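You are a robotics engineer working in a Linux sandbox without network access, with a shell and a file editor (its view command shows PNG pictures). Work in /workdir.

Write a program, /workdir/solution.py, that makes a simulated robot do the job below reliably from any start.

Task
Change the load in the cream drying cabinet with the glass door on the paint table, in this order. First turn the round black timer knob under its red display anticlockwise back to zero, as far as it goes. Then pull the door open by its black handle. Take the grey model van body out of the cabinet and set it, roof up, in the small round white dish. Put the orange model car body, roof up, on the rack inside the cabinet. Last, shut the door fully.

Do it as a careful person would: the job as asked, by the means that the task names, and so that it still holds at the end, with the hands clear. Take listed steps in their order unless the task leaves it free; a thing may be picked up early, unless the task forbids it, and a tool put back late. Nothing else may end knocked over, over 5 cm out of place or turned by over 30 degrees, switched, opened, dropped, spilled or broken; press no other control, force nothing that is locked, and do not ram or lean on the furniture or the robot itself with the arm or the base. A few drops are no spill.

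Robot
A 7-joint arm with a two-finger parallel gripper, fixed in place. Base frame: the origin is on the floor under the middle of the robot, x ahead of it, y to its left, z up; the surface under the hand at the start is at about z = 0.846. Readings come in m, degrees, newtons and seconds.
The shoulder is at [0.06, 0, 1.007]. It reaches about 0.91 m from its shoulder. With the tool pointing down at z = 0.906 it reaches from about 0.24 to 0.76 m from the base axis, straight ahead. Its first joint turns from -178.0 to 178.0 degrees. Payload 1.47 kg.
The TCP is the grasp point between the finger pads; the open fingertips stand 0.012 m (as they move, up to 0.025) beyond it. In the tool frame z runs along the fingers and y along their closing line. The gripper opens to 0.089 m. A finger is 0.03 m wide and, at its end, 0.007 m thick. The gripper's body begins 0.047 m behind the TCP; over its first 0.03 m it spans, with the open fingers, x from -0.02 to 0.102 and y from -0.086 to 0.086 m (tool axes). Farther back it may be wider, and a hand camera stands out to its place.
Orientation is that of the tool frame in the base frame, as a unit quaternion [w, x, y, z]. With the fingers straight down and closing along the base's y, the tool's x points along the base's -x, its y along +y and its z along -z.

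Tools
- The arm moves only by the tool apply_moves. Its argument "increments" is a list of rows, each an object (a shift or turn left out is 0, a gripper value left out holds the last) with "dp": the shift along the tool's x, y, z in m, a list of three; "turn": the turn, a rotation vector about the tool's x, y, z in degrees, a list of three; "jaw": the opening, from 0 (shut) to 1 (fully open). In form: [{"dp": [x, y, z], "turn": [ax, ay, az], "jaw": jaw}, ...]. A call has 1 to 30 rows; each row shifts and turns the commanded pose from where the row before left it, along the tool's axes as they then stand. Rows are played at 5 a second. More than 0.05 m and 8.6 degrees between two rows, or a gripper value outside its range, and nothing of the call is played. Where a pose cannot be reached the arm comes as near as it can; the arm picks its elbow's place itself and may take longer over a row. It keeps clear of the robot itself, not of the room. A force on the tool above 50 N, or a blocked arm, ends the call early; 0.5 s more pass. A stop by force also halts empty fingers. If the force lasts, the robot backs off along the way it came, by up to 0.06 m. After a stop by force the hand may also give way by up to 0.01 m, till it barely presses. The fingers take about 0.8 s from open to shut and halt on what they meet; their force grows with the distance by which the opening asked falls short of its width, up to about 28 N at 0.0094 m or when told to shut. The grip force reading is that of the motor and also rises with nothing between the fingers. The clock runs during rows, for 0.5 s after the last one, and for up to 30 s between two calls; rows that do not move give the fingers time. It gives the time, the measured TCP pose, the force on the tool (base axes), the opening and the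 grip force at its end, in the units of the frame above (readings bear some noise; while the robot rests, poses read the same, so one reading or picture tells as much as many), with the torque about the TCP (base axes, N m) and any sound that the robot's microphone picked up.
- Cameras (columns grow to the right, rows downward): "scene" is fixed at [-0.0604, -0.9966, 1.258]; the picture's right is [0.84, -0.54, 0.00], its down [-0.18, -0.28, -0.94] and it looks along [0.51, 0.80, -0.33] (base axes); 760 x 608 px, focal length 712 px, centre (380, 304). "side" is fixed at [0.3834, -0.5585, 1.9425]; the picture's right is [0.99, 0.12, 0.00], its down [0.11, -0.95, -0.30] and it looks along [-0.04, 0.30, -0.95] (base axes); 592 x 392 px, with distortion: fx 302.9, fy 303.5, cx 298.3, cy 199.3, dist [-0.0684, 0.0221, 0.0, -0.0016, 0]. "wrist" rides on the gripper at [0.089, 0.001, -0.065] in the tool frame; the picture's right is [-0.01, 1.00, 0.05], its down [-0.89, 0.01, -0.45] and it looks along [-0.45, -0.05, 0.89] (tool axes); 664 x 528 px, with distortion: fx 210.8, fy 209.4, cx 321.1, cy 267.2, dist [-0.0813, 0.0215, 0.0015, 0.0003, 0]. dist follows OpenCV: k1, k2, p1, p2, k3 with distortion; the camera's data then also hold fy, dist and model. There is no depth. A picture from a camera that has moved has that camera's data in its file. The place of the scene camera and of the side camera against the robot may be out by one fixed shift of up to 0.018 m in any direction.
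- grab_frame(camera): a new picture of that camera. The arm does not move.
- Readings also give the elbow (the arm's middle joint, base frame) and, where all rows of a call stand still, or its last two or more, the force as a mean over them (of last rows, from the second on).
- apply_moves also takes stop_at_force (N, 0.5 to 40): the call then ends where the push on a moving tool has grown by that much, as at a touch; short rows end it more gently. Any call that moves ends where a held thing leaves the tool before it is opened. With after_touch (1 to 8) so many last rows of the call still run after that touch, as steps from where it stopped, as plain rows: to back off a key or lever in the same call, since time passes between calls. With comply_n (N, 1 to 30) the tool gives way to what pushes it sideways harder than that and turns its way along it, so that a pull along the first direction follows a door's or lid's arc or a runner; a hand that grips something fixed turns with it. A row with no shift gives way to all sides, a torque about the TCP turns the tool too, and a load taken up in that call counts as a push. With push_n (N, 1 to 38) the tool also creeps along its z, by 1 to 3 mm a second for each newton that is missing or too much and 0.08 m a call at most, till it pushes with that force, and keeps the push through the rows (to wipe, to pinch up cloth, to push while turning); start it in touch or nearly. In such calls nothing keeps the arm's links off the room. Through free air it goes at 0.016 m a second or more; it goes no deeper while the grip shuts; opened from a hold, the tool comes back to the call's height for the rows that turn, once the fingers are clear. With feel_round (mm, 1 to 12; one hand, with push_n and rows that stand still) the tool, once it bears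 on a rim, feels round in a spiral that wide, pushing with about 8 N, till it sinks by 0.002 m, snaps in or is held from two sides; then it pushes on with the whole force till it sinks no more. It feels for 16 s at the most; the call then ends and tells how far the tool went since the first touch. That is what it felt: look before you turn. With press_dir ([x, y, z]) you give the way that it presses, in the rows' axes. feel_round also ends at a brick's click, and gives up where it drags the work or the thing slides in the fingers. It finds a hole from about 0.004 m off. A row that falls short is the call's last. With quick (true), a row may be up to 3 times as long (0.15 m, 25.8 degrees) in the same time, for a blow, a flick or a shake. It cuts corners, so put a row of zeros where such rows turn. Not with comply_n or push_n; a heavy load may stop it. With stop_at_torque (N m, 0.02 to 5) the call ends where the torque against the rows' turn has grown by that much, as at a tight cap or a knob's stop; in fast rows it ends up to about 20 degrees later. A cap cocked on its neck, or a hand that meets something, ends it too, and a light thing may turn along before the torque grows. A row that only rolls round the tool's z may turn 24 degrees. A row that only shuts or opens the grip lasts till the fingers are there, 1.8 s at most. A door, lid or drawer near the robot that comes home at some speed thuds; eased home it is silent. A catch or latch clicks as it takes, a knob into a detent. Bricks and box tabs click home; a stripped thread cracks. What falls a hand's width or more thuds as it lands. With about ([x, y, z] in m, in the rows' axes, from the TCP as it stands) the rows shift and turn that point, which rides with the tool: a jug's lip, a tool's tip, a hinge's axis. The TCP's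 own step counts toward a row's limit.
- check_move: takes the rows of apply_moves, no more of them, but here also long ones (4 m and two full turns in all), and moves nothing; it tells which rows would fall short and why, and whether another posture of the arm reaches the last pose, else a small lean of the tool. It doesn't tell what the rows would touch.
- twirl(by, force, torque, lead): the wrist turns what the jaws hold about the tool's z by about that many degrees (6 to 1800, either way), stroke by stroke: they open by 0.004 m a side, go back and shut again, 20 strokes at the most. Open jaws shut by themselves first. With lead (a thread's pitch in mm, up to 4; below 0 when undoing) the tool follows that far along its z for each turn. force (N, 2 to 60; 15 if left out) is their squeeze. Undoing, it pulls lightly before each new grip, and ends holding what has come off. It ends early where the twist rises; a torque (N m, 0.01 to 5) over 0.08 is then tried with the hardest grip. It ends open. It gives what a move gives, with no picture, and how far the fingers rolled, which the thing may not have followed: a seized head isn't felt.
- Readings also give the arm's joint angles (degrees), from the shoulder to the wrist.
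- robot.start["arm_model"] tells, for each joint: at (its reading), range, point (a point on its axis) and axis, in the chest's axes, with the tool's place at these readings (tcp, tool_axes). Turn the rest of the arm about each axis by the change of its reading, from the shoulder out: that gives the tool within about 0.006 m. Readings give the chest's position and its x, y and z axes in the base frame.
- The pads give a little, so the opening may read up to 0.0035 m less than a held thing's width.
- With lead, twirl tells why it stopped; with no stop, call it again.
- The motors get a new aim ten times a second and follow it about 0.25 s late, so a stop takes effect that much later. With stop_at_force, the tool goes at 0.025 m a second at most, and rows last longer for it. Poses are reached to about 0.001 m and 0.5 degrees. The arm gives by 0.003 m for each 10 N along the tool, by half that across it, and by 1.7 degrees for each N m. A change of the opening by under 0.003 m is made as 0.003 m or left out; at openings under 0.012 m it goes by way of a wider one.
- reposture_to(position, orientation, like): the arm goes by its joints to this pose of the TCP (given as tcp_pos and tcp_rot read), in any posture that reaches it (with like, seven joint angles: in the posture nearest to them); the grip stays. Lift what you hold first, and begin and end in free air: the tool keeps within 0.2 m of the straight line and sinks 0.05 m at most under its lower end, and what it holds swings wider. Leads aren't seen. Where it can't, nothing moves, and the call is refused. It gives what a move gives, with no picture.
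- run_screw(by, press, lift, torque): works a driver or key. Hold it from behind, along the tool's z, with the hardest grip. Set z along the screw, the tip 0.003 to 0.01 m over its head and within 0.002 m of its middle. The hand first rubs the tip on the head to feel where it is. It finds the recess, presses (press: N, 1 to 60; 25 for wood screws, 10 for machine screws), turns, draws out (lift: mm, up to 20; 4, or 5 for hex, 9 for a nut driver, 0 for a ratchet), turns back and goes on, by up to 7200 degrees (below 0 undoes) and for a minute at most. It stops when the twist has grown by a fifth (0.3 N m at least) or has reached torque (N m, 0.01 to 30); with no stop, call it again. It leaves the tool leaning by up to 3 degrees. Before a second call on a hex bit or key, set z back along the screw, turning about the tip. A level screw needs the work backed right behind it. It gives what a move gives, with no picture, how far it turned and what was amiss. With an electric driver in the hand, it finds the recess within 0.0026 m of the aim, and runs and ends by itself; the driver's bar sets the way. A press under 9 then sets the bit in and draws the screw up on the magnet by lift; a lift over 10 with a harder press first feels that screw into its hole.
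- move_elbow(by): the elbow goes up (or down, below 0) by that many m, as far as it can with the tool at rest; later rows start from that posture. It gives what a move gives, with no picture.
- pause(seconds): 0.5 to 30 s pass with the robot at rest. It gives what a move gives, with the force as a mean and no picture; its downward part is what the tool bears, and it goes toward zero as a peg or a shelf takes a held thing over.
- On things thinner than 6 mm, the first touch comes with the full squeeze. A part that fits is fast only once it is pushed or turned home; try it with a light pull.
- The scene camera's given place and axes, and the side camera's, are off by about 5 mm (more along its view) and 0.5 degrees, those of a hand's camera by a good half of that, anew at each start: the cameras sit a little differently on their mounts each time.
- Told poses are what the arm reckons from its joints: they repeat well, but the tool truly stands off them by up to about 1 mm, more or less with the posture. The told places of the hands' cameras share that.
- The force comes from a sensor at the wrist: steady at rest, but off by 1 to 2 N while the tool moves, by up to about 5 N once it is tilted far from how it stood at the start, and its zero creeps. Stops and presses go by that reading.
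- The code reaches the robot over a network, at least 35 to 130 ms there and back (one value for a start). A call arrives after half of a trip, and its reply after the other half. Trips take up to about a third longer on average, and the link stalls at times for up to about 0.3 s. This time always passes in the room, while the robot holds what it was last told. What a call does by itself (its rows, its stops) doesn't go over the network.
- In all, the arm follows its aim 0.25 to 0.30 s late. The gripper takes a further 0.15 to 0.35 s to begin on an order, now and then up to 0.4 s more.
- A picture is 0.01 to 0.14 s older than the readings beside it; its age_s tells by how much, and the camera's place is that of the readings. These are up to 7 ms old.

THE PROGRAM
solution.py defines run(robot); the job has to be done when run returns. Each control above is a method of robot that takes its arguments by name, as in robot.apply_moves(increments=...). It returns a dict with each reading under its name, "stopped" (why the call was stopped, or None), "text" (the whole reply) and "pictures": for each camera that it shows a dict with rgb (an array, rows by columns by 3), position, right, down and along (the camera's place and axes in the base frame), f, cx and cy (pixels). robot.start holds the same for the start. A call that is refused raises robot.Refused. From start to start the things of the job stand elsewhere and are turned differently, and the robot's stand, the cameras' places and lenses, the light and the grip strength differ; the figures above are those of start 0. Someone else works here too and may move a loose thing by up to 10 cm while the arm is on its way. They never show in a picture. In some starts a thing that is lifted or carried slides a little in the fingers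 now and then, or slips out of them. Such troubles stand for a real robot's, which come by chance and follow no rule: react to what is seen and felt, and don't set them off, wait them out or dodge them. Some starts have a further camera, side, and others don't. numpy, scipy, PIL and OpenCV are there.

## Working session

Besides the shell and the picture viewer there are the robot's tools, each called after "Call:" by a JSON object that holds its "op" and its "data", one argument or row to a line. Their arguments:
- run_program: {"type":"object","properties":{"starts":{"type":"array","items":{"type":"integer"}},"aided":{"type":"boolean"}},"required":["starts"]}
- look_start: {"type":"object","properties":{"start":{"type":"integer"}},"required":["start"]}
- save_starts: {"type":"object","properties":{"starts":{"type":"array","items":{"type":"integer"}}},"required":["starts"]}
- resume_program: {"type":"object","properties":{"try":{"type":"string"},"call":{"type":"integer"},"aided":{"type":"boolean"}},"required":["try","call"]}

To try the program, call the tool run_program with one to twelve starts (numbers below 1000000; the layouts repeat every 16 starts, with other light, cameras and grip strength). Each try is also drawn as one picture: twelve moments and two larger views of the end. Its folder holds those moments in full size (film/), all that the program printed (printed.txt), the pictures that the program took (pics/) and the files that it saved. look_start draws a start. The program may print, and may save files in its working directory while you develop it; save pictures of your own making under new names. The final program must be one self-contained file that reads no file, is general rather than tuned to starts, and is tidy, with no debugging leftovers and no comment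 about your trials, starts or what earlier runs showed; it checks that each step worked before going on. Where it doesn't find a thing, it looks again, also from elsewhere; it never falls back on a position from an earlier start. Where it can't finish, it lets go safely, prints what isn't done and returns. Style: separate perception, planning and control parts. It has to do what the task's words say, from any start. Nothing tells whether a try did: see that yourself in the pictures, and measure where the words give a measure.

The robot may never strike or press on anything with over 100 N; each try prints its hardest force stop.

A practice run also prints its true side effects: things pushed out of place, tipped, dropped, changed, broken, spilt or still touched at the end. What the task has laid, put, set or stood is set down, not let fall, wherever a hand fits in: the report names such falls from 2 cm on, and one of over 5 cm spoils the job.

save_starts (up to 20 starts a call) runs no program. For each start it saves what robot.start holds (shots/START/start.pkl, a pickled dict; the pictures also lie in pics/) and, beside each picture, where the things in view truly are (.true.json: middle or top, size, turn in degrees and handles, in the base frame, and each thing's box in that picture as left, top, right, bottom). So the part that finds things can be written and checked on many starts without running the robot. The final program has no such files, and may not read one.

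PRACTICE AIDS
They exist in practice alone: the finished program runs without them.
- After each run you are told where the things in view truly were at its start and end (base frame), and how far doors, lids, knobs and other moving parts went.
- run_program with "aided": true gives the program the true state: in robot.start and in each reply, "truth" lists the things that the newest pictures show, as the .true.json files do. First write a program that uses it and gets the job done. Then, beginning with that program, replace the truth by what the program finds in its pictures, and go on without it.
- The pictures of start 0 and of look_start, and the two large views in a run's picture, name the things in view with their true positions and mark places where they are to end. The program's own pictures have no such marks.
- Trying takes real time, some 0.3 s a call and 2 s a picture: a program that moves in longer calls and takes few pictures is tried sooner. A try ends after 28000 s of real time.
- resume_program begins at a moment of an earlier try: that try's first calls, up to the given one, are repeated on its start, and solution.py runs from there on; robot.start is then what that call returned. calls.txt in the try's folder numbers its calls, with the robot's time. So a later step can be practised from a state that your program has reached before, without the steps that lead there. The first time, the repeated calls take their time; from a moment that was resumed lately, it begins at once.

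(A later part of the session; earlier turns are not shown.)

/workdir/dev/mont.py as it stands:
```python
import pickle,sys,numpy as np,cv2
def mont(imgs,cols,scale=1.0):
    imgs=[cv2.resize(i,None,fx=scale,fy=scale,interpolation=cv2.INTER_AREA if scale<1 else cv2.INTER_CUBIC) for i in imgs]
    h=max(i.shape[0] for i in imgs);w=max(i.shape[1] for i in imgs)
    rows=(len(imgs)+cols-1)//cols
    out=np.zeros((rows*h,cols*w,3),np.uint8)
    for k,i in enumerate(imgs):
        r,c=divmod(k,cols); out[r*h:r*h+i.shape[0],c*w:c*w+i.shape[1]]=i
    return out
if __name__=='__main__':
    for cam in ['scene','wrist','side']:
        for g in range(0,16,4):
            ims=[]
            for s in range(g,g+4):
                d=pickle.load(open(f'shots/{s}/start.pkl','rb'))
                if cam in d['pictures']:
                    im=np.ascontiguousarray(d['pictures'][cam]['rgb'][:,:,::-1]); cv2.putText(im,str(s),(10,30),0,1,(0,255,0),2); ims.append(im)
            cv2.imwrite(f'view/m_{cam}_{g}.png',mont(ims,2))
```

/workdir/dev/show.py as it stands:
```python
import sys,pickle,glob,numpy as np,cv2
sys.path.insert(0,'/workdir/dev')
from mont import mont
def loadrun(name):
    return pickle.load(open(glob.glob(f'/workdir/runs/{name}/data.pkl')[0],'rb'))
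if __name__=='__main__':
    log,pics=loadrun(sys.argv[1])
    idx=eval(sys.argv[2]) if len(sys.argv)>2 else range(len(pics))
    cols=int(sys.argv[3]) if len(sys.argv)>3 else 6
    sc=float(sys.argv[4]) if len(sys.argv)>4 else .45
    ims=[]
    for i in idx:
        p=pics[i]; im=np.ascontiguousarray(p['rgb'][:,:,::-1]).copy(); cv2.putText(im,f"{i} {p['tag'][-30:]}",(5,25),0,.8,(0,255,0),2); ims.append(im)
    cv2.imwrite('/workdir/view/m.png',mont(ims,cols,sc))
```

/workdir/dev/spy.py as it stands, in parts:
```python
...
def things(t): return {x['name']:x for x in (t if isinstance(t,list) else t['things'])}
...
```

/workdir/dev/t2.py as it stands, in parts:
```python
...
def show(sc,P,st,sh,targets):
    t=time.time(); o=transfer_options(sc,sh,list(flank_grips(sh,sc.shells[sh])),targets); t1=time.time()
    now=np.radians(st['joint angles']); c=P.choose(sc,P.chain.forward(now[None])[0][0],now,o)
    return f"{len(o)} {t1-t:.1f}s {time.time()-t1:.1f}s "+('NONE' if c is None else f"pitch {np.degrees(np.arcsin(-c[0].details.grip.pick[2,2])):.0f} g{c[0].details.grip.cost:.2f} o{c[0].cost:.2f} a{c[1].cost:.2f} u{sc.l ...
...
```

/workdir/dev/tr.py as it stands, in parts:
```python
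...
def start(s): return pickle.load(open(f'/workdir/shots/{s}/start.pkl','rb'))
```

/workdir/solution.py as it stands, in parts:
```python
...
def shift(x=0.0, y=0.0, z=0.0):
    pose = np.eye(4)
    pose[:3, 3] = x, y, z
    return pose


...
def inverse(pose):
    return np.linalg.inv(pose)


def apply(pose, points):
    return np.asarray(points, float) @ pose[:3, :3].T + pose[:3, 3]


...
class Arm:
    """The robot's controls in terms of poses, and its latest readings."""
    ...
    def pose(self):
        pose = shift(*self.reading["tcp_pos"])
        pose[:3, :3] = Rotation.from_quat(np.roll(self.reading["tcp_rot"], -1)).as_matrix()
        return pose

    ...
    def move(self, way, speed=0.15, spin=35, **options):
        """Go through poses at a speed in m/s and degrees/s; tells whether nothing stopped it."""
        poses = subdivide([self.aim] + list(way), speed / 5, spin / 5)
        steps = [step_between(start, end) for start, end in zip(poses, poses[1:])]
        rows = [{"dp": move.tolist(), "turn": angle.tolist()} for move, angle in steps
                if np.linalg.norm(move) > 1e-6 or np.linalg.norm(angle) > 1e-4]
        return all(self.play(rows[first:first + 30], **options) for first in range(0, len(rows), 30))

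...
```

Call:
{"op": "run_program", "data": {
  "starts": [97,99,100,102,103,104,105,108,109,110],
  "aided": true
}}

```text
start 97: the program ran to its end; ended at 342 s after 175 calls; force stops 0; side effects: none; picture: runs/007_start97/film.png
truly, at the start (base frame, m): drying cabinet timer middle [0.655, -0.033, 0.975], turned to 60.0 degrees (shut 0.0, open 100.0); drying cabinet door middle [0.618, 0.133, 0.98], turned to 11.3 degrees (shut 0.0, open 110.0); primed van body shell middle [0.695, 0.105, 0.943], turned 4.0 degrees; decal dish middle [0.54, -0.302, 0.871], turned 177.0 degrees; wagon body shell middle [0.398, -0.045, 0.865], turned 155.0 degrees; drying cabinet start button middle [0.663, -0.05, 0.905], slid to -0.0 (shut 0.0, open 0.002); ultrasonic start button middle [0.687, -0.322, 0.9], slid to -0.0 (shut 0.0, open 0.002); measuring jug middle [0.506, -0.488, 0.928], turned -59.0 degrees; ultrasonic bath middle [0.77, -0.261, 0.928], turned -86.0 degrees; drying cabinet middle [0.765, 0.1, 0.973], turned -86.0 degrees
truly, at the end (base frame, m): drying cabinet timer middle [0.655, -0.033, 0.975], turned to 0.2 degrees (shut 0.0, open 100.0); drying cabinet door middle [0.643, 0.133, 0.98], turned to 0.0 degrees (shut 0.0, open 110.0); primed van body shell middle [0.541, -0.301, 0.873], turned -39.0 degrees; decal dish middle [0.54, -0.302, 0.871], turned 177.0 degrees; wagon body shell middle [0.742, 0.129, 0.939], turned 4.0 degrees; drying cabinet rack top [0.742, 0.138, 0.929], turned -86.0 degrees; drying cabinet middle [0.765, 0.1, 0.973], turned -86.0 degrees; drying cabinet start button middle [0.663, -0.05, 0.905], slid to -0.0 (shut 0.0, open 0.002); paint jar middle [0.906, 0.003, 1.302], turned -67.0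 degrees; paint jar cap middle [0.906, 0.003, 1.326], turned -67.0 degrees; paint jar middle [0.908, 0.108, 1.302], turned -74.0 degrees; paint jar middle [0.914, -0.047, 1.302], turned -94.0 degrees; drying cabinet plug middle [0.94, -0.018, 1.156], turned -86.0 degrees; paint jar middle [0.921, 0.058, 1.302], turned -70.0 degrees; paint jar cap middle [0.908, 0.108, 1.326], turned -74.0 degrees; paint jar cap middle [0.914, -0.047, 1.326], turned -94.0 degrees
truly, parts that move: drying cabinet timer turns from 0 (shut) to 100 (open) degrees: 60 at the start, -0 to 60 on the way, 0.2 at the end; drying cabinet door turns from 0 (shut) to 110 (open) degrees: 11.3 at the start, -0 to 92.5 on the way, 0 at the end; drying cabinet start button slides from 0 (shut) to 2 (open) mm: -0 at the start, -0 to -0 on the way, -0 at the end; ultrasonic start button slides from 0 (shut) to 2 (open) mm: -0 at the start, -0 to -0 on the way, -0 at the end; tank relief valve slides from 0 (shut) to 8 (open) mm: -0 at the start, -0 to -0 on the way, -0 at the end; airbrush trigger slides from 0 (shut) to 4 (open) mm: -0 at the start, -0 to -0 on the way, -0 at the end; compressor switch turns from -12 (shut) to 12 (open) degrees: -12 at the start, -12 to -12 on the way, -12 at the end; compressor fan turns from 0 (shut) to 360 (open) degrees: 0 at the start, 0 to 0 on the way, 0 at the end
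cpu 22 pics 34

start 99: the program ran to its end; ended at 371 s after 187 calls; force stops 0; side effects: none; picture: runs/007_start99/film.png
truly, at the start (base frame, m): drying cabinet timer middle [0.655, 0.195, 0.961], turned to 60.0 degrees (shut 0.0, open 100.0); drying cabinet door middle [0.521, 0.301, 0.966], turned to 12.4 degrees (shut 0.0, open 110.0); primed van body shell middle [0.601, 0.328, 0.928], turned 42.0 degrees; decal dish middle [0.626, -0.171, 0.856], turned -142.0 degrees; wagon body shell middle [0.392, 0.138, 0.85], turned 122.0 degrees; drying cabinet rack top [0.618, 0.384, 0.915], turned -48.0 degrees
truly, at the end (base frame, m): drying cabinet timer middle [0.655, 0.195, 0.961], turned to 0.1 degrees (shut 0.0, open 100.0); drying cabinet door middle [0.543, 0.319, 0.966], turned to 0.0 degrees (shut 0.0, open 110.0); primed van body shell middle [0.626, -0.171, 0.858], turned 41.0 degrees; decal dish middle [0.626, -0.171, 0.856], turned -142.0 degrees; wagon body shell middle [0.625, 0.375, 0.924], turned 42.0 degrees; drying cabinet rack top [0.618, 0.384, 0.915], turned -48.0 degrees; drying cabinet middle [0.66, 0.367, 0.958], turned -48.0 degrees; drying cabinet start button middle [0.671, 0.187, 0.891], slid to -0.0 (shut 0.0, open 0.002); paint jar middle [0.793, 0.418, 1.288], turned -64.0 degrees; paint jar cap middle [0.793, 0.418, 1.311], turned -64.0 degrees; paint jar middle [0.868, 0.343, 1.288], turned -56.0 degrees; drying cabinet plug middle [0.87, 0.382, 1.141], turned -48.0 degrees; paint jar middle [0.843, 0.389, 1.288], turned -37.0 degrees; paint jar middle [0.774, 0.466, 1.288], turned -44.0 degrees; paint jar cap middle [0.868, 0.343, 1.311], turned -56.0 degrees; paint jar cap middle [0.843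, 0.389, 1.311], turned -37.0 degrees
truly, parts that move: drying cabinet timer turns from 0 (shut) to 100 (open) degrees: 60 at the start, -0 to 60 on the way, 0.1 at the end; drying cabinet door turns from 0 (shut) to 110 (open) degrees: 12.4 at the start, -0 to 92.2 on the way, 0 at the end; drying cabinet start button slides from 0 (shut) to 2 (open) mm: -0 at the start, -0 to -0 on the way, -0 at the end; tank relief valve slides from 0 (shut) to 8 (open) mm: -0 at the start, -0 to -0 on the way, -0 at the end; ultrasonic start button slides from 0 (shut) to 2 (open) mm: -0 at the start, -0 to -0 on the way, -0 at the end; compressor switch turns from -12 (shut) to 12 (open) degrees: -12 at the start, -12 to -12 on the way, -12 at the end
cpu 23 pics 35

start 100: the program ran to its end; ended at 456 s after 231 calls; force stops 0; side effects: none; picture: runs/007_start100/film.png
truly, at the start (base frame, m): drying cabinet timer middle [0.628, -0.17, 0.974], turned to 60.0 degrees (shut 0.0, open 100.0); drying cabinet door middle [0.646, -0.004, 0.979], turned to 0.0 degrees (shut 0.0, open 110.0); primed van body shell middle [0.692, -0.041, 0.942], turned -7.0 degrees; decal dish middle [0.431, -0.388, 0.87], turned -111.0 degrees; wagon body shell middle [0.361, -0.07, 0.864], turned -173.0 degrees; drying cabinet rack top [0.745, -0.017, 0.928], turned -97.0 degrees; bare race car body shell middle [0.446, 0.359, 0.862], turned 13.0 degrees
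truly, at the end (base frame, m): drying cabinet timer middle [0.628, -0.17, 0.974], turned to 0.1 degrees (shut 0.0, open 100.0); drying cabinet door middle [0.646, -0.004, 0.979], turned to 0.0 degrees (shut 0.0, open 110.0); primed van body shell middle [0.432, -0.388, 0.872], turned -19.0 degrees; decal dish middle [0.431, -0.388, 0.87], turned -111.0 degrees; wagon body shell middle [0.743, -0.027, 0.938], turned 173.0 degrees; drying cabinet rack top [0.745, -0.017, 0.928], turned -97.0 degrees; drying cabinet middle [0.76, -0.059, 0.972], turned -97.0 degrees; drying cabinet start button middle [0.632, -0.188, 0.904], slid to -0.0 (shut 0.0, open 0.002); paint jar middle [0.888, -0.127, 1.301], turned -106.0 degrees; paint jar cap middle [0.888, -0.127, 1.325], turned -106.0 degrees; paint jar middle [0.876, -0.23, 1.301], turned -73.0 degrees; paint jar middle [0.893, -0.179, 1.301], turned -107.0 degrees; paint jar middle [0.905, -0.077, 1.301], turned -82.0 degrees; drying cabinet plug middle [0.911, -0.207, 1.155], turned -97.0 degrees; paint jar cap middle [0.876, -0.23, 1.325], turned -73.0 degrees; paint jar cap middle [0.893, -0.179, 1.325], turned -107.0 degrees
truly, parts that move: drying cabinet timer turns from 0 (shut) to 100 (open) degrees: 60 at the start, 0.1 to 60 on the way, 0.1 at the end; drying cabinet door turns from 0 (shut) to 110 (open) degrees: 0 at the start, 0 to 91.7 on the way, 0 at the end; drying cabinet start button slides from 0 (shut) to 2 (open) mm: -0 at the start, -0 to -0 on the way, -0 at the end; tank relief valve slides from 0 (shut) to 8 (open) mm: -0 at the start, -0 to -0 on the way, -0 at the end; ultrasonic start button slides from 0 (shut) to 2 (open) mm: -0 at the start, -0 to -0 on the way, -0 at the end; compressor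 switch turns from -12 (shut) to 12 (open) degrees: -12 at the start, -12 to -12 on the way, -12 at the end
cpu 36 pics 46

start 102: the program ran to its end; ended at 373 s after 194 calls; force stops 0; side effects: none; picture: runs/007_start102/film.png
truly, at the start (base frame, m): drying cabinet timer middle [0.395, -0.547, 0.965], turned to 60.0 degrees (shut 0.0, open 100.0); drying cabinet door middle [0.49, -0.405, 0.97], turned to 11.5 degrees (shut 0.0, open 110.0); primed van body shell middle [0.523, -0.481, 0.932], turned -43.0 degrees; decal dish middle [0.227, -0.564, 0.86], turned -35.0 degrees; wagon body shell middle [0.103, -0.451, 0.854], turned 5.0 degrees; drying cabinet rack top [0.58, -0.493, 0.919], turned -133.0 degrees; bare race car body shell middle [0.563, -0.013, 0.852], turned -23.0 degrees; bare coupe body shell middle [0.603, 0.059, 0.853], turned -33.0 degrees; tank relief valve middle [0.759, -0.217, 0.917], slid to -0.0 (shut 0.0, open 0.008); compressor switch middle [0.851, -0.152, 1.016], turned to -12.0 degrees (shut -12.0, open 12.0); airbrush trigger middle [0.736, 0.115, 0.945], slid to -0.0 (shut 0.0, open 0.004)
truly, at the end (base frame, m): drying cabinet timer middle [0.395, -0.547, 0.965], turned to 0.1 degrees (shut 0.0, open 100.0); drying cabinet door middle [0.508, -0.424, 0.97], turned to 0.0 degrees (shut 0.0, open 110.0); primed van body shell middle [0.227, -0.564, 0.862], turned -100.0 degrees; decal dish middle [0.227, -0.564, 0.86], turned -35.0 degrees; wagon body shell middle [0.572, -0.5, 0.928], turned -43.0 degrees; drying cabinet middle [0.567, -0.536, 0.962], turned -133.0 degrees; drying cabinet start button middle [0.388, -0.563, 0.895], slid to -0.0 (shut 0.0, open 0.002); paint jar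 middle [0.592, -0.704, 1.292], turned -158.0 degrees; paint jar middle [0.63, -0.667, 1.292], turned -128.0 degrees; paint jar cap middle [0.592, -0.704, 1.315], turned -158.0 degrees; paint jar cap middle [0.63, -0.667, 1.315], turned -128.0 degrees; paint jar middle [0.557, -0.744, 1.292], turned -145.0 degrees; paint jar middle [0.67, -0.636, 1.292], turned -85.0 degrees; drying cabinet plug middle [0.6, -0.745, 1.145], turned -133.0 degrees; paint jar cap middle [0.557, -0.744, 1.315], turned -145.0 degrees; paint jar cap middle [0.67, -0.636, 1.315], turned -85.0 degrees
truly, parts that move: drying cabinet timer turns from 0 (shut) to 100 (open) degrees: 60 at the start, -0 to 60 on the way, 0.1 at the end; drying cabinet door turns from 0 (shut) to 110 (open) degrees: 11.5 at the start, -0 to 91.6 on the way, 0 at the end; tank relief valve slides from 0 (shut) to 8 (open) mm: -0 at the start, -0 to -0 on the way, -0 at the end; compressor switch turns from -12 (shut) to 12 (open) degrees: -12 at the start, -12 to -12 on the way, -12 at the end; airbrush trigger slides from 0 (shut) to 4 (open) mm: -0 at the start, -0 to -0 on the way, -0 at the end; drying cabinet start button slides from 0 (shut) to 2 (open) mm: -0 at the start, -0 to -0 on the way, -0 at the end; ultrasonic start button slides from 0 (shut) to 2 (open) mm: -0 at the start, -0 to -0 on the way, -0 at the end; compressor fan turns from 0 (shut) to 360 (open) degrees: 0 at the start, 0 to 0 on the way, 0 at the end
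cpu 26 pics 39

start 103: the program ran to its end; ended at 334 s after 180 calls; force stops 0; side effects: none; picture: runs/007_start103/film.png
truly, at the start (base frame, m): drying cabinet timer middle [0.66, -0.19, 0.976], turned to 60.0 degrees (shut 0.0, open 100.0); drying cabinet door middle [0.664, -0.023, 0.981], turned to 0.0 degrees (shut 0.0, open 110.0); primed van body shell middle [0.713, -0.057, 0.943], turned -2.0 degrees; decal dish middle [0.507, -0.389, 0.871], turned -34.0 degrees; wagon body shell middle [0.485, -0.138, 0.865], turned 82.0 degrees; drying cabinet rack top [0.764, -0.028, 0.93], turned -92.0 degrees; drying cabinet start button middle [0.665, -0.207, 0.906], slid to -0.0 (shut 0.0, open 0.002)
truly, at the end (base frame, m): drying cabinet timer middle [0.66, -0.19, 0.976], turned to 0.0 degrees (shut 0.0, open 100.0); drying cabinet door middle [0.664, -0.023, 0.981], turned to 0.0 degrees (shut 0.0, open 110.0); primed van body shell middle [0.507, -0.39, 0.873], turned -39.0 degrees; decal dish middle [0.507, -0.389, 0.871], turned -34.0 degrees; wagon body shell middle [0.763, -0.038, 0.939], turned -2.0 degrees; drying cabinet rack top [0.764, -0.028, 0.93], turned -92.0 degrees; drying cabinet middle [0.783, -0.069, 0.973], turned -92.0 degrees; drying cabinet start button middle [0.665, -0.207, 0.906], slid to -0.0 (shut 0.0, open 0.002); paint jar middle [0.913, -0.124, 1.303], turned -95.0 degrees; paint jar middle [0.912, -0.178, 1.303], turned -113.0 degrees; paint jar cap middle [0.913, -0.124, 1.326], turned -95.0 degrees; paint jar cap middle [0.912, -0.178, 1.326], turned -113.0 degrees; paint jar middle [0.925, -0.074, 1.303], turned -95.0 degrees; paint jar middle [0.913, -0.23, 1.303], turned -96.0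 degrees; drying cabinet plug middle [0.944, -0.204, 1.156], turned -92.0 degrees; paint jar cap middle [0.925, -0.074, 1.326], turned -95.0 degrees
truly, parts that move: drying cabinet timer turns from 0 (shut) to 100 (open) degrees: 60 at the start, 0 to 60.1 on the way, 0 at the end; drying cabinet door turns from 0 (shut) to 110 (open) degrees: 0 at the start, 0 to 91.7 on the way, 0 at the end; drying cabinet start button slides from 0 (shut) to 2 (open) mm: -0 at the start, -0 to -0 on the way, -0 at the end; tank relief valve slides from 0 (shut) to 8 (open) mm: -0 at the start, -0 to -0 on the way, -0 at the end; ultrasonic start button slides from 0 (shut) to 2 (open) mm: -0 at the start, -0 to -0 on the way, -0 at the end; compressor switch turns from -12 (shut) to 12 (open) degrees: -12 at the start, -12 to -12 on the way, -12 at the end
cpu 25 pics 37

start 104: the program ran to its end; ended at 310 s after 172 calls; force stops 0; side effects: none; picture: runs/007_start104/film.png
truly, at the start (base frame, m): drying cabinet timer middle [0.469, 0.4, 0.964], turned to 60.0 degrees (shut 0.0, open 100.0); drying cabinet door middle [0.346, 0.513, 0.969], turned to 0.0 degrees (shut 0.0, open 110.0); primed van body shell middle [0.403, 0.528, 0.932], turned 47.0 degrees; decal dish middle [0.598, 0.169, 0.859], turned -129.0 degrees; wagon body shell middle [0.394, 0.136, 0.854], turned -52.0 degrees; drying cabinet start button middle [0.486, 0.393, 0.894], slid to -0.0 (shut 0.0, open 0.002); drying cabinet middle [0.459, 0.572, 0.962], turned -43.0 degrees; ultrasonic start button middle [0.689, 0.21, 0.889], slid to -0.0 (shut 0.0, open 0.002); paint jar middle [0.629, 0.601, 1.291], turned -38.0 degrees; ultrasonic bath middle [0.708,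 0.312, 0.917], turned -43.0 degrees; paint jar cap middle [0.629, 0.601, 1.314], turned -38.0 degrees; drying cabinet plug middle [0.667, 0.605, 1.144], turned -43.0 degrees; paint jar middle [0.593, 0.637, 1.291], turned -68.0 degrees
truly, at the end (base frame, m): drying cabinet timer middle [0.469, 0.4, 0.964], turned to 0.3 degrees (shut 0.0, open 100.0); drying cabinet door middle [0.346, 0.513, 0.969], turned to 0.0 degrees (shut 0.0, open 110.0); primed van body shell middle [0.598, 0.171, 0.862], turned 1.0 degrees; decal dish middle [0.598, 0.17, 0.859], turned -129.0 degrees; wagon body shell middle [0.423, 0.578, 0.928], turned 47.0 degrees; drying cabinet rack top [0.416, 0.585, 0.918], turned -43.0 degrees; drying cabinet middle [0.459, 0.572, 0.962], turned -43.0 degrees; drying cabinet start button middle [0.486, 0.393, 0.894], slid to -0.0 (shut 0.0, open 0.002); paint jar middle [0.593, 0.637, 1.291], turned -68.0 degrees; paint jar middle [0.629, 0.601, 1.291], turned -38.0 degrees; paint jar cap middle [0.593, 0.637, 1.314], turned -68.0 degrees; paint jar cap middle [0.629, 0.601, 1.314], turned -38.0 degrees; drying cabinet plug middle [0.667, 0.605, 1.144], turned -43.0 degrees; paint jar middle [0.512, 0.704, 1.291], turned -29.0 degrees; paint jar middle [0.562, 0.682, 1.291], turned -24.0 degrees; paint jar cap middle [0.512, 0.704, 1.314], turned -29.0 degrees
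truly, parts that move: drying cabinet timer turns from 0 (shut) to 100 (open) degrees: 60 at the start, 0.3 to 60 on the way, 0.3 at the end; drying cabinet door turns from 0 (shut) to 110 (open) degrees: 0 at the start, 0 to 91.6 on the way, 0 at the end; drying cabinet start button slides from 0 (shut) to 2 (open) mm: -0 at the start, -0 to -0 on the way, -0 at the end; ultrasonic start button slides from 0 (shut) to 2 (open) mm: -0 at the start, -0 to -0 on the way, -0 at the end; tank relief valve slides from 0 (shut) to 8 (open) mm: -0 at the start, -0 to -0 on the way, -0 at the end; compressor switch turns from -12 (shut) to 12 (open) degrees: -12 at the start, -12 to -12 on the way, -12 at the end; compressor fan turns from 0 (shut) to 360 (open) degrees: 0 at the start, 0 to 0 on the way, 0 at the end; airbrush trigger slides from 0 (shut) to 4 (open) mm: -0 at the start, -0 to -0 on the way, -0 at the end
cpu 22 pics 33

start 105: the program ran to its end; ended at 350 s after 188 calls; force stops 0; side effects: none; picture: runs/007_start105/film.png
truly, at the start (base frame, m): drying cabinet timer middle [0.66, -0.132, 0.967], turned to 60.0 degrees (shut 0.0, open 100.0); drying cabinet door middle [0.659, 0.035, 0.972], turned to 0.0 degrees (shut 0.0, open 110.0); primed van body shell middle [0.709, 0.003, 0.935], turned 0.0 degrees; decal dish middle [0.532, -0.373, 0.863], turned 151.0 degrees; wagon body shell middle [0.394, -0.014, 0.857], turned 39.0 degrees; drying cabinet rack top [0.758, 0.033, 0.921], turned -90.0 degrees; drying cabinet start button middle [0.666, -0.149, 0.897], slid to -0.0 (shut 0.0, open 0.002); drying cabinet middle [0.779, -0.007, 0.965], turned -90.0 degrees
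truly, at the end (base frame, m): drying cabinet timer middle [0.66, -0.132, 0.967], turned to 0.0 degrees (shut 0.0, open 100.0); drying cabinet door middle [0.659, 0.035, 0.972], turned to 0.0 degrees (shut 0.0, open 110.0); primed van body shell middle [0.532, -0.373, 0.865], turned -40.0 degrees; decal dish middle [0.532, -0.373, 0.863], turned 151.0 degrees; wagon body shell middle [0.758, 0.023, 0.931], turned 1.0 degrees; drying cabinet rack top [0.758, 0.033, 0.921], turned -90.0 degrees; drying cabinet middle [0.779, -0.007, 0.965], turned -90.0 degrees; drying cabinet start button middle [0.666, -0.149, 0.897], slid to -0.0 (shut 0.0, open 0.002); paint jar middle [0.92, -0.061, 1.294], turned -86.0 degrees; paint jar middle [0.917, -0.008, 1.294], turned -89.0 degrees; paint jar middle [0.924, -0.112, 1.294], turned -50.0 degrees; paint jar cap middle [0.92, -0.061, 1.318], turned -86.0 degrees; drying cabinet plug middle [0.945, -0.137, 1.148], turned -90.0 degrees; paint jar cap middle [0.917, -0.008, 1.318], turned -89.0 degrees; paint jar middle [0.921, -0.164, 1.294], turned -75.0 degrees; paint jar cap middle [0.924, -0.112, 1.318], turned -50.0 degrees
truly, parts that move: drying cabinet timer turns from 0 (shut) to 100 (open) degrees: 60 at the start, -0 to 60 on the way, 0 at the end; drying cabinet door turns from 0 (shut) to 110 (open) degrees: 0 at the start, 0 to 92.5 on the way, 0 at the end; drying cabinet start button slides from 0 (shut) to 2 (open) mm: -0 at the start, -0 to -0 on the way, -0 at the end; tank relief valve slides from 0 (shut) to 8 (open) mm: -0 at the start, -0 to -0 on the way, -0 at the end; ultrasonic start button slides from 0 (shut) to 2 (open) mm: -0 at the start, -0 to -0 on the way, -0 at the end
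cpu 23 pics 35

start 108: the program ran to its end; ended at 245 s after 136 calls; force stops 0; side effects: none; picture: runs/007_start108/film.png
truly, at the start (base frame, m): drying cabinet timer middle [0.631, -0.153, 0.973], turned to 60.0 degrees (shut 0.0, open 100.0); drying cabinet door middle [0.615, 0.017, 0.978], turned to 12.5 degrees (shut 0.0, open 110.0); primed van body shell middle [0.69, -0.023, 0.941], turned -4.0 degrees; decal dish middle [0.528, -0.359, 0.869], turned -146.0 degrees; wagon body shell middle [0.332, -0.207, 0.863], turned -172.0 degrees; drying cabinet rack top [0.742, 0.003, 0.927], turned -94.0 degrees; drying cabinet start button middle [0.636, -0.171, 0.903], slid to -0.0 (shut 0.0, open 0.002)
truly, at the end (base frame, m): drying cabinet timer middle [0.631, -0.153, 0.973], turned to 0.0 degrees (shut 0.0, open 100.0); drying cabinet door middle [0.519, 0.15, 0.978], turned to 92.2 degrees (shut 0.0, open 110.0); primed van body shell middle [0.528, -0.359, 0.871], turned -40.0 degrees; decal dish middle [0.528, -0.359, 0.869], turned -146.0 degrees; wagon body shell middle [0.349, -0.249, 0.863], turned 179.0 degrees; drying cabinet rack top [0.742, 0.003, 0.927], turned -94.0 degrees; drying cabinet start button middle [0.636, -0.171, 0.903], slid to -0.0 (shut 0.0, open 0.002)
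truly, parts that move: drying cabinet timer turns from 0 (shut) to 100 (open) degrees: 60 at the start, -0 to 60 on the way, 0 at the end; drying cabinet door turns from 0 (shut) to 110 (open) degrees: 12.5 at the start, 12.5 to 92.3 on the way, 92.2 at the end; drying cabinet start button slides from 0 (shut) to 2 (open) mm: -0 at the start, -0 to -0 on the way, -0 at the end; tank relief valve slides from 0 (shut) to 8 (open) mm: -0 at the start, -0 to -0 on the way, -0 at the end; compressor switch turns from -12 (shut) to 12 (open) degrees: -12 at the start, -12 to -12 on the way, -12 at the end; ultrasonic start button slides from 0 (shut) to 2 (open) mm: -0 at the start, -0 to -0 on the way, -0 at the end; airbrush trigger slides from 0 (shut) to 4 (open) mm: -0 at the start, -0 to -0 on the way, -0 at the end
Stopped: tipped. Not done: put the car on the rack, shut the door.
cpu 16 pics 28

start 109: the program ran to its end; ended at 140 s after 79 calls; force stops 0; side effects: none; picture: runs/007_start109/film.png
truly, at the start (base frame, m): drying cabinet timer middle [0.283, -0.604, 0.963], turned to 60.0 degrees (shut 0.0, open 100.0); drying cabinet door middle [0.399, -0.479, 0.968], turned to 11.8 degrees (shut 0.0, open 110.0); primed van body shell middle [0.42, -0.56, 0.931], turned -52.0 degrees; decal dish middle [0.021, -0.554, 0.858], turned -108.0 degrees; wagon body shell middle [0.068, -0.414, 0.852], turned 37.0 degrees; drying cabinet rack top [0.474, -0.581, 0.917], turned -142.0 degrees; drying cabinet start button middle [0.274, -0.62, 0.893], slid to -0.0 (shut 0.0, open 0.002); drying cabinet middle [0.455, -0.621, 0.96], turned -142.0 degrees; bare race car body shell middle [0.533, -0.103, 0.85], turned -32.0 degrees
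truly, at the end (base frame, m): drying cabinet timer middle [0.283, -0.604, 0.963], turned to 0.2 degrees (shut 0.0, open 100.0); drying cabinet door middle [0.432, -0.317, 0.968], turned to 92.2 degrees (shut 0.0, open 110.0); primed van body shell middle [0.39, -0.627, 0.931], turned -52.0 degrees; decal dish middle [0.021, -0.554, 0.858], turned -108.0 degrees; wagon body shell middle [0.068, -0.414, 0.852], turned 37.0 degrees; drying cabinet rack top [0.474, -0.581, 0.917], turned -142.0 degrees; drying cabinet start button middle [0.274, -0.62, 0.893], slid to -0.0 (shut 0.0, open 0.002); drying cabinet middle [0.455, -0.621, 0.96], turned -142.0 degrees; drying cabinet cord middle [0.446, -0.815, 0.963]; drying cabinet plug middle [0.455, -0.832, 1.143], turned -142.0 degrees; ultrasonic bath middle [0.159, -0.827, 0.915], turned -142.0 degrees; tank relief valve middle [0.695, -0.336, 0.915], slid to -0.0 (shut 0.0, open 0.008); ultrasonic start button middle [0.062, -0.791, 0.888], slid to -0.0 (shut 0.0, open 0.002); paint jar middle [0.576, -0.695, 1.29], turned -168.0 degrees; paint jar middle [0.502, -0.767, 1.29], turned -149.0 degrees
truly, parts that move: drying cabinet timer turns from 0 (shut) to 100 (open) degrees: 60 at the start, 0.2 to 60.1 on the way, 0.2 at the end; drying cabinet door turns from 0 (shut) to 110 (open) degrees: 11.8 at the start, 11.8 to 92.2 on the way, 92.2 at the end; drying cabinet start button slides from 0 (shut) to 2 (open) mm: -0 at the start, -0 to -0 on the way, -0 at the end; tank relief valve slides from 0 (shut) to 8 (open) mm: -0 at the start, -0 to -0 on the way, -0 at the end; ultrasonic start button slides from 0 (shut) to 2 (open) mm: -0 at the start, -0 to -0 on the way, -0 at the end; airbrush trigger slides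 from 0 (shut) to 4 (open) mm: -0 at the start, -0 to -0 on the way, -0 at the end; compressor switch turns from -12 (shut) to 12 (open) degrees: -12 at the start, -12 to -12 on the way, -12 at the end; compressor fan turns from 0 (shut) to 360 (open) degrees: 0 at the start, 0 to 0 on the way, 0 at the end
Stopped: the hand can't get at the van. Not done: set the van in the dish, put the car on the rack, shut the door.
cpu 10 pics 17

start 110: the program ran to its end; ended at 342 s after 186 calls; force stops 0; side effects: none; picture: runs/007_start110/film.png
truly, at the start (base frame, m): drying cabinet timer middle [0.587, 0.324, 0.98], turned to 60.0 degrees (shut 0.0, open 100.0); drying cabinet door middle [0.452, 0.429, 0.985], turned to 12.2 degrees (shut 0.0, open 110.0); primed van body shell middle [0.531, 0.457, 0.948], turned 43.0 degrees; decal dish middle [0.569, 0.016, 0.875], turned 14.0 degrees; wagon body shell middle [0.315, 0.207, 0.869], turned 170.0 degrees; drying cabinet rack top [0.547, 0.513, 0.934], turned -47.0 degrees
truly, at the end (base frame, m): drying cabinet timer middle [0.587, 0.324, 0.98], turned to 0.1 degrees (shut 0.0, open 100.0); drying cabinet door middle [0.472, 0.446, 0.985], turned to 0.0 degrees (shut 0.0, open 110.0); primed van body shell middle [0.569, 0.016, 0.878], turned 19.0 degrees; decal dish middle [0.569, 0.016, 0.875], turned 14.0 degrees; wagon body shell middle [0.553, 0.504, 0.943], turned 43.0 degrees; drying cabinet rack top [0.547, 0.513, 0.934], turned -47.0 degrees; drying cabinet middle [0.589, 0.497, 0.977], turned -47.0 degrees; drying cabinet start button middle [0.603, 0.316, 0.91], slid to -0.0 (shut 0.0, open 0.002); paint jar middle [0.758, 0.513, 1.307], turned -71.0 degrees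; paint jar cap middle [0.758, 0.513, 1.33], turned -71.0 degrees; paint jar middle [0.693, 0.593, 1.307], turned -35.0 degrees; paint jar middle [0.733, 0.558, 1.307], turned -25.0 degrees; paint jar middle [0.651, 0.624, 1.307], turned -71.0 degrees; drying cabinet plug middle [0.799, 0.515, 1.16], turned -47.0 degrees; paint jar cap middle [0.693, 0.593, 1.33], turned -35.0 degrees; paint jar middle [0.8, 0.481, 1.307], turned -23.0 degrees
truly, parts that move: drying cabinet timer turns from 0 (shut) to 100 (open) degrees: 60 at the start, -0 to 60 on the way, 0.1 at the end; drying cabinet door turns from 0 (shut) to 110 (open) degrees: 12.2 at the start, -0 to 92.3 on the way, 0 at the end; drying cabinet start button slides from 0 (shut) to 2 (open) mm: -0 at the start, -0 to -0 on the way, -0 at the end; tank relief valve slides from 0 (shut) to 8 (open) mm: -0 at the start, -0 to -0 on the way, -0 at the end; ultrasonic start button slides from 0 (shut) to 2 (open) mm: -0 at the start, -0 to -0 on the way, -0 at the end; airbrush trigger slides from 0 (shut) to 4 (open) mm: -0 at the start, -0 to -0 on the way, -0 at the end; compressor switch turns from -12 (shut) to 12 (open) degrees: -12 at the start, -12 to -12 on the way, -12 at the end; compressor fan turns from 0 (shut) to 360 (open) degrees: 0 at the start, 0 to 0 on the way, 0 at the end
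cpu 18 pics 35
```

```bash
cd /workdir
tail -8 runs/007_start108/out.log | cut -c1-200; grep -n "left\|slip\|thud" runs/007_start*/calls.log | cut -c1-420; tail -5 runs/007_start109/out.log; grep -c REFUSED runs/007*/out.log; grep PICK runs/007*/out.log | cut -c10-
```

```text
car [-0.303 -0.076  0.01 ] -168 0
PICK car pitch 47 gripcost 0.48 to [0.033 0.155 0.084]
car [-0.303 -0.076  0.01 ] -168 0
car [-0.303 -0.076  0.01 ] -168 0
  #119 stopped in row 7: the held thing left the tool; the commanded pose is   
dish [-0.096 -0.213  0.   ]
car [-0.283 -0.116  0.01 ] -177 180
Stopped: tipped. Not done: put the car on the rack, shut the door.
runs/007_start108/calls.log:94:  #119 apply 219.8 [0.3828, -0.1815, 0.9364] q [-73, 22, 67, 113, -37, 102, -19] F [1.4, 1.4, 1.6] T [-0.12, 0.0, 0.07] w 0.0 20.3 stopped in row 7: the held thing left the tool; the commanded pose is now the measured one {'stopped in row 7': 'the held thing left the tool; the commanded pose is now the measured one'} 
van [0.041 0.134 0.088] 0 0
PICK van pitch 41 gripcost 0.34 to [-0.211 -0.175  0.018]
van [0.075 0.069 0.088] 0 0
van [0.075 0.069 0.088] 0 0
Stopped: the hand can't get at the van. Not done: set the van in the dish, put the car on the rack, shut the door.
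runs/007_start100/out.log:0
runs/007_start102/out.log:1
runs/007_start103/out.log:1
runs/007_start104/out.log:0
runs/007_start105/out.log:0
runs/007_start108/out.log:0
runs/007_start109/out.log:0
runs/007_start110/out.log:0
runs/007_start97/out.log:4
runs/007_start99/out.log:0
start100/out.log:PICK van pitch 41 gripcost 0.34 to [-0.181 -0.239  0.018]
start100/out.log:PICK car pitch 47 gripcost 0.34 to [0.027 0.155 0.084]
start100/out.log:PICK car pitch 65 gripcost 0.00 to [-0.2    0.04   0.009]
start100/out.log:PICK car pitch 90 gripcost 0.00 to [-0.2    0.14   0.009]
start100/out.log:PICK car pitch 52 gripcost 0.34 to [0.027 0.155 0.084]
start100/out.log:PICK car pitch 22 gripcost 0.00 to [0.09  0.155 0.084]
start102/out.log:PICK van pitch 41 gripcost 0.34 to [-0.12  -0.126  0.018]
start102/out.log:PICK car pitch 47 gripcost 0.48 to [0.027 0.155 0.084]
start102/out.log:PICK car pitch 52 gripcost 0.48 to [0.027 0.155 0.084]
start102/out.log:PICK car pitch 22 gripcost 0.18 to [0.09  0.155 0.084]
start103/out.log:PICK van pitch 41 gripcost 0.34 to [-0.157 -0.203  0.018]
start103/out.log:PICK car pitch 47 gripcost 0.48 to [0.033 0.155 0.084]
start103/out.log:PICK car pitch 47 gripcost 0.34 to [0.027 0.155 0.084]
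start103/out.log:PICK car pitch 22 gripcost 0.00 to [0.09  0.155 0.084]
start104/out.log:PICK van pitch 41 gripcost 0.34 to [-0.09  -0.251  0.018]
start104/out.log:PICK car pitch 47 gripcost 0.34 to [0.027 0.155 0.084]
start104/out.log:PICK car pitch 22 gripcost 0.00 to [0.09  0.155 0.084]
start105/out.log:PICK van pitch 41 gripcost 0.34 to [-0.139 -0.24   0.018]
start105/out.log:PICK car pitch 52 gripcost 0.34 to [0.027 0.155 0.084]
start105/out.log:PICK car pitch 22 gripcost 0.00 to [0.09  0.155 0.084]
start108/out.log:PICK van pitch 41 gripcost 0.34 to [-0.096 -0.213  0.018]
start108/out.log:PICK car pitch 47 gripcost 0.48 to [0.033 0.155 0.084]
start109/out.log:PICK van pitch 41 gripcost 0.34 to [-0.211 -0.175  0.018]
start110/out.log:PICK van pitch 41 gripcost 0.34 to [-0.234 -0.212  0.018]
start110/out.log:PICK car pitch 47 gripcost 0.48 to [0.033 0.155 0.084]
start110/out.log:PICK car pitch 22 gripcost 0.00 to [0.09  0.155 0.084]
start97/out.log:PICK van pitch 41 gripcost 0.34 to [-0.143 -0.26   0.018]
start97/out.log:PICK car pitch 47 gripcost 0.34 to [0.027 0.155 0.084]
start97/out.log:PICK car pitch 22 gripcost 0.00 to [0.09  0.155 0.084]
start99/out.log:PICK van pitch 41 gripcost 0.34 to [-0.276 -0.252  0.018]
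start99/out.log:PICK car pitch 47 gripcost 0.34 to [0.027 0.155 0.084]
start99/out.log:PICK car pitch 22 gripcost 0.00 to [0.09  0.155 0.084]
```

```bash
cd /workdir && for s in 100 102 103; do echo == $s; grep -A30 "PICK car" runs/007_start$s/out.log | grep -v dish | cut -c1-90| head -7; done; sed -n 89,97p runs/007_start108/calls.log | cut -c1-150; grep REFUSED runs/007*/out.log | cut -c10-; python3 dev/show.py 007_start108 "range(21,28)" 4 .7
```

```text
== 100
PICK car pitch 47 gripcost 0.34 to [0.027 0.155 0.084]
car [-0.26   0.122  0.01 ] -164 0
car [-0.26   0.122  0.01 ] -164 0
PICK car pitch 65 gripcost 0.00 to [-0.2    0.04   0.009]
car [-0.26   0.122  0.01 ] -164 0
car [-0.26   0.122  0.01 ] -164 0
  #135 stopped in row 14: the force on the tool changed by as much as was ask  
== 102
PICK car pitch 47 gripcost 0.48 to [0.027 0.155 0.084]
car [-0.288 -0.128  0.009] 48 0
car [-0.268 -0.202  0.009] 51 0
car [-0.268 -0.202  0.009] 51 0
PICK car pitch 52 gripcost 0.48 to [0.027 0.155 0.084]
car [-0.268 -0.202  0.009] 51 0
car [-0.268 -0.202  0.009] 51 0
== 103
PICK car pitch 47 gripcost 0.48 to [0.033 0.155 0.084]
car [-0.185  0.047  0.009] 84 0
car [-0.219  0.114  0.009] 85 0
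car [-0.219  0.114  0.009] 85 0
PICK car pitch 47 gripcost 0.34 to [0.027 0.155 0.084]
car [-0.219  0.114  0.009] 85 0
car [-0.219  0.114  0.009] 85 0
  #112 apply 211.2 [0.3641, -0.2023, 0.9366] q [-75, 23, 62, 109, -32, 104, -10] F [1.9, 2.0, 1.7] T [-0.21, 0.04, 0.17] w 0.048 0.0   
  #113 pause 212.3 [0.364, -0.2025, 0.9367] q [-75, 23, 62, 109, -32, 104, -10] F [1.8, 1.9, 1.8] T [-0.2, 0.03, 0.16] w 0.048 0.2  {'mean force': [1.
  #115 apply 215.1 [0.3638, -0.2029, 0.8869] q [-72, 28, 58, 112, -34, 99, -7] F [1.8, 1.8, 1.9] T [-0.18, 0.03, 0.15] w 0.048 0.2   
  #116 pause 216.2 [0.3638, -0.2028, 0.8872] q [-72, 28, 58, 112, -34, 99, -7] F [1.9, 1.9, 1.8] T [-0.19, 0.04, 0.16] w 0.048 0.0  {'mean force': [1.
  #118 apply 218.0 [0.3638, -0.2028, 0.8872] q [-72, 28, 58, 112, -34, 99, -7] F [2.0, 1.7, 2.1] T [-0.18, 0.03, 0.15] w 0.0288 28.1  {'mean force': [
  #119 apply 219.8 [0.3828, -0.1815, 0.9364] q [-73, 22, 67, 113, -37, 102, -19] F [1.4, 1.4, 1.6] T [-0.12, 0.0, 0.07] w 0.0 20.3 stopped in row 7: t
  #120 pause 220.9 [0.3829, -0.1812, 0.9365] q [-73, 22, 68, 113, -37, 101, -18] F [1.3, 1.7, 1.6] T [-0.14, 0.0, 0.1] w 0.0 20.8  {'mean force': [1.2
  #122 apply 222.7 [0.3829, -0.1812, 0.9365] q [-73, 22, 68, 113, -37, 101, -18] F [1.2, 1.6, 1.5] T [-0.14, 0.0, 0.1] w 0.048 0.0  {'mean force': [1.
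  #123 apply 224.3 [0.3826, -0.1811, 0.9868] q [-75, 16, 69, 109, -34, 106, -24] F [1.4, 1.3, 1.7] T [-0.09, 0.02, 0.05] w 0.048 0.0   
start102/out.log:  #5 reposture_to REFUSED [-60. -26.   4. 113.   9.  64. 164.] [-90. -54.  29. 119.  30.  59. 152.] it found no way there; nothing
start103/out.log:  #6 reposture_to REFUSED [-54. -44.  39. 123.  32.  66. 152.] [-77. -82.  51. 125.  50.  56. 138.] it found no way there; nothing
start97/out.log:  #3 reposture_to REFUSED [-49.  -9.  22.  89.   3.  99. 153.] [-62. -49.  36. 113.  43.  81. 150.] it found no way there; nothing
start97/out.log:  #4 reposture_to REFUSED [-49.  -9.  22.  89.   3.  99. 153.] [-77. -77.  37. 118.  57.  89. 105.] it found no way there; nothing
start97/out.log:  #5 reposture_to REFUSED [-49.  -9.  22.  89.   3.  99. 153.] [-62. -58.  33. 120.  54.  75. 144.] it found no way there; nothing
start97/out.log:  #6 reposture_to REFUSED [-49.  -9.  22.  89.   3.  99. 153.] [-70. -76.  34. 124.  64.  84. 102.] it found no way there; nothing
```

View /workdir/view/m.png

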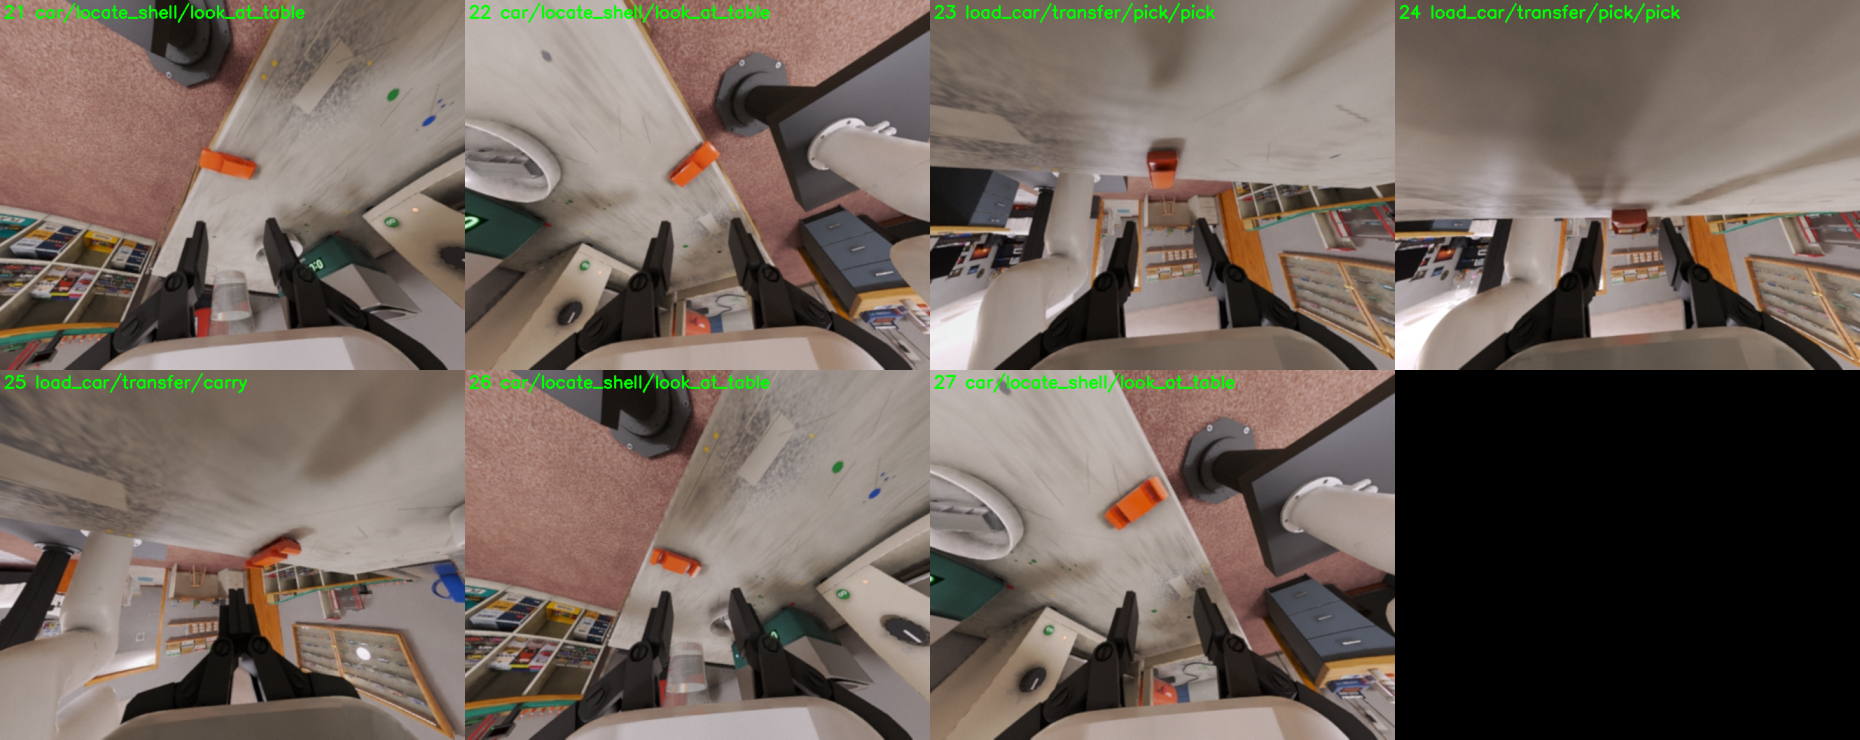

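```bash
cd /workdir && sed -n 116,121p runs/007_start108/calls.txt | cut -c1-100; tail -4 runs/007_start109/calls.txt | cut -c1-100; cat > dev/e4.py <<'EOF'
def run(robot):
    arm=Arm(robot,None)
    def show():
        T=things(robot.grab_frame(camera='wrist')['truth']); t=T.get('wagon body shell')
        print(arm.reading['t'],round(arm.pose[2,3],4),arm.opening,arm.reading['stopped'] and 'STOP',t and (apply(inverse(arm.pose),t['centre']).round(3).tolist(),t['centre'][2],t['tilt']))
    show()
    for i in range(12):
        arm.move([shift(z=.006)@arm.aim],speed=.03); show()
EOF
cat src/{a,e}_*.py dev/spy.py dev/e4.py > solution.py
```

```text
116 216.2 s pause
117 216.2 s grab_frame
118 218.0 s apply_moves
119 219.8 s apply_moves
120 220.9 s pause
121 220.9 s grab_frame
76 134.1 s grab_frame
77 139.2 s apply_moves
78 140.2 s pause
79 140.3 s grab_frame
```

Call:
{"op": "resume_program", "data": {
  "try": "runs/007_start108",
  "call": 118,
  "aided": true
}}

```text
start 108: the program ran to its end; ended at 230 s after 25 calls; force stops 0; side effects: none; picture: runs/008_start108/film.png
truly, at the start (base frame, m): drying cabinet timer middle [0.631, -0.153, 0.973], turned to 60.0 degrees (shut 0.0, open 100.0); drying cabinet door middle [0.615, 0.017, 0.978], turned to 12.5 degrees (shut 0.0, open 110.0); primed van body shell middle [0.69, -0.023, 0.941], turned -4.0 degrees; decal dish middle [0.528, -0.359, 0.869], turned -146.0 degrees; wagon body shell middle [0.332, -0.207, 0.863], turned -172.0 degrees; drying cabinet rack top [0.742, 0.003, 0.927], turned -94.0 degrees; drying cabinet start button middle [0.636, -0.171, 0.903], slid to -0.0 (shut 0.0, open 0.002)
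truly, at the end (base frame, m): drying cabinet timer middle [0.631, -0.153, 0.973], turned to 0.0 degrees (shut 0.0, open 100.0); drying cabinet door middle [0.519, 0.15, 0.978], turned to 92.2 degrees (shut 0.0, open 110.0); primed van body shell middle [0.528, -0.359, 0.871], turned -40.0 degrees; decal dish middle [0.528, -0.359, 0.869], turned -146.0 degrees; wagon body shell middle [0.324, -0.209, 0.863], turned 175.0 degrees; drying cabinet start button middle [0.636, -0.171, 0.903], slid to -0.0 (shut 0.0, open 0.002); ultrasonic start button middle [0.62, -0.443, 0.898], slid to -0.0 (shut 0.0, open 0.002); ultrasonic bath middle [0.711, -0.395, 0.926], turned -94.0 degrees; measuring jug middle [0.5, -0.588, 0.926], turned -98.0 degrees; drying cabinet middle [0.759, -0.038, 0.971], turned -94.0 degrees
truly, parts that move: drying cabinet timer turns from 0 (shut) to 100 (open) degrees: 60 at the start, -0 to 60 on the way, 0 at the end; drying cabinet door turns from 0 (shut) to 110 (open) degrees: 12.5 at the start, 12.5 to 92.3 on the way, 92.2 at the end; drying cabinet start button slides from 0 (shut) to 2 (open) mm: -0 at the start, -0 to -0 on the way, -0 at the end; tank relief valve slides from 0 (shut) to 8 (open) mm: -0 at the start, -0 to -0 on the way, -0 at the end; compressor switch turns from -12 (shut) to 12 (open) degrees: -12 at the start, -12 to -12 on the way, -12 at the end; ultrasonic start button slides from 0 (shut) to 2 (open) mm: -0 at the start, -0 to -0 on the way, -0 at the end; airbrush trigger slides from 0 (shut) to 4 (open) mm: -0 at the start, -0 to -0 on the way, -0 at the end
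218.0 0.8871 0.0288 None ([-0.007, -0.0, 0.039], 0.863, 0)
219.0 0.8926 0.0288 None ([-0.006, -0.0, 0.04], 0.868, 0)
219.9 0.899 0.0288 None ([-0.007, 0.0, 0.039], 0.875, 0)
220.7 0.9051 0.0288 None ([-0.007, -0.0, 0.04], 0.881, 0)
221.5 0.9108 0.0288 None ([-0.007, -0.0, 0.039], 0.887, 0)
222.4 0.9171 0.0288 None ([-0.007, -0.0, 0.04], 0.893, 0)
223.2 0.923 0.0288 None ([-0.007, -0.0, 0.039], 0.899, 0)
224.1 0.9288 0.0288 None ([-0.007, -0.001, 0.039], 0.905, 0)
225.4 0.9345 0.0 STOP ([0.019, 0.0, 0.08], 0.863, 0)
226.4 0.9408 0.0 None ([0.023, 0.0, 0.085], 0.863, 0)
227.5 0.9465 0.0 None ([0.028, 0.0, 0.088], 0.863, 0)
228.5 0.952 0.0 None ([0.031, -0.0, 0.093], 0.863, 0)
229.5 0.9585 0.0 None ([0.036, 0.0, 0.097], 0.863, 0)
```

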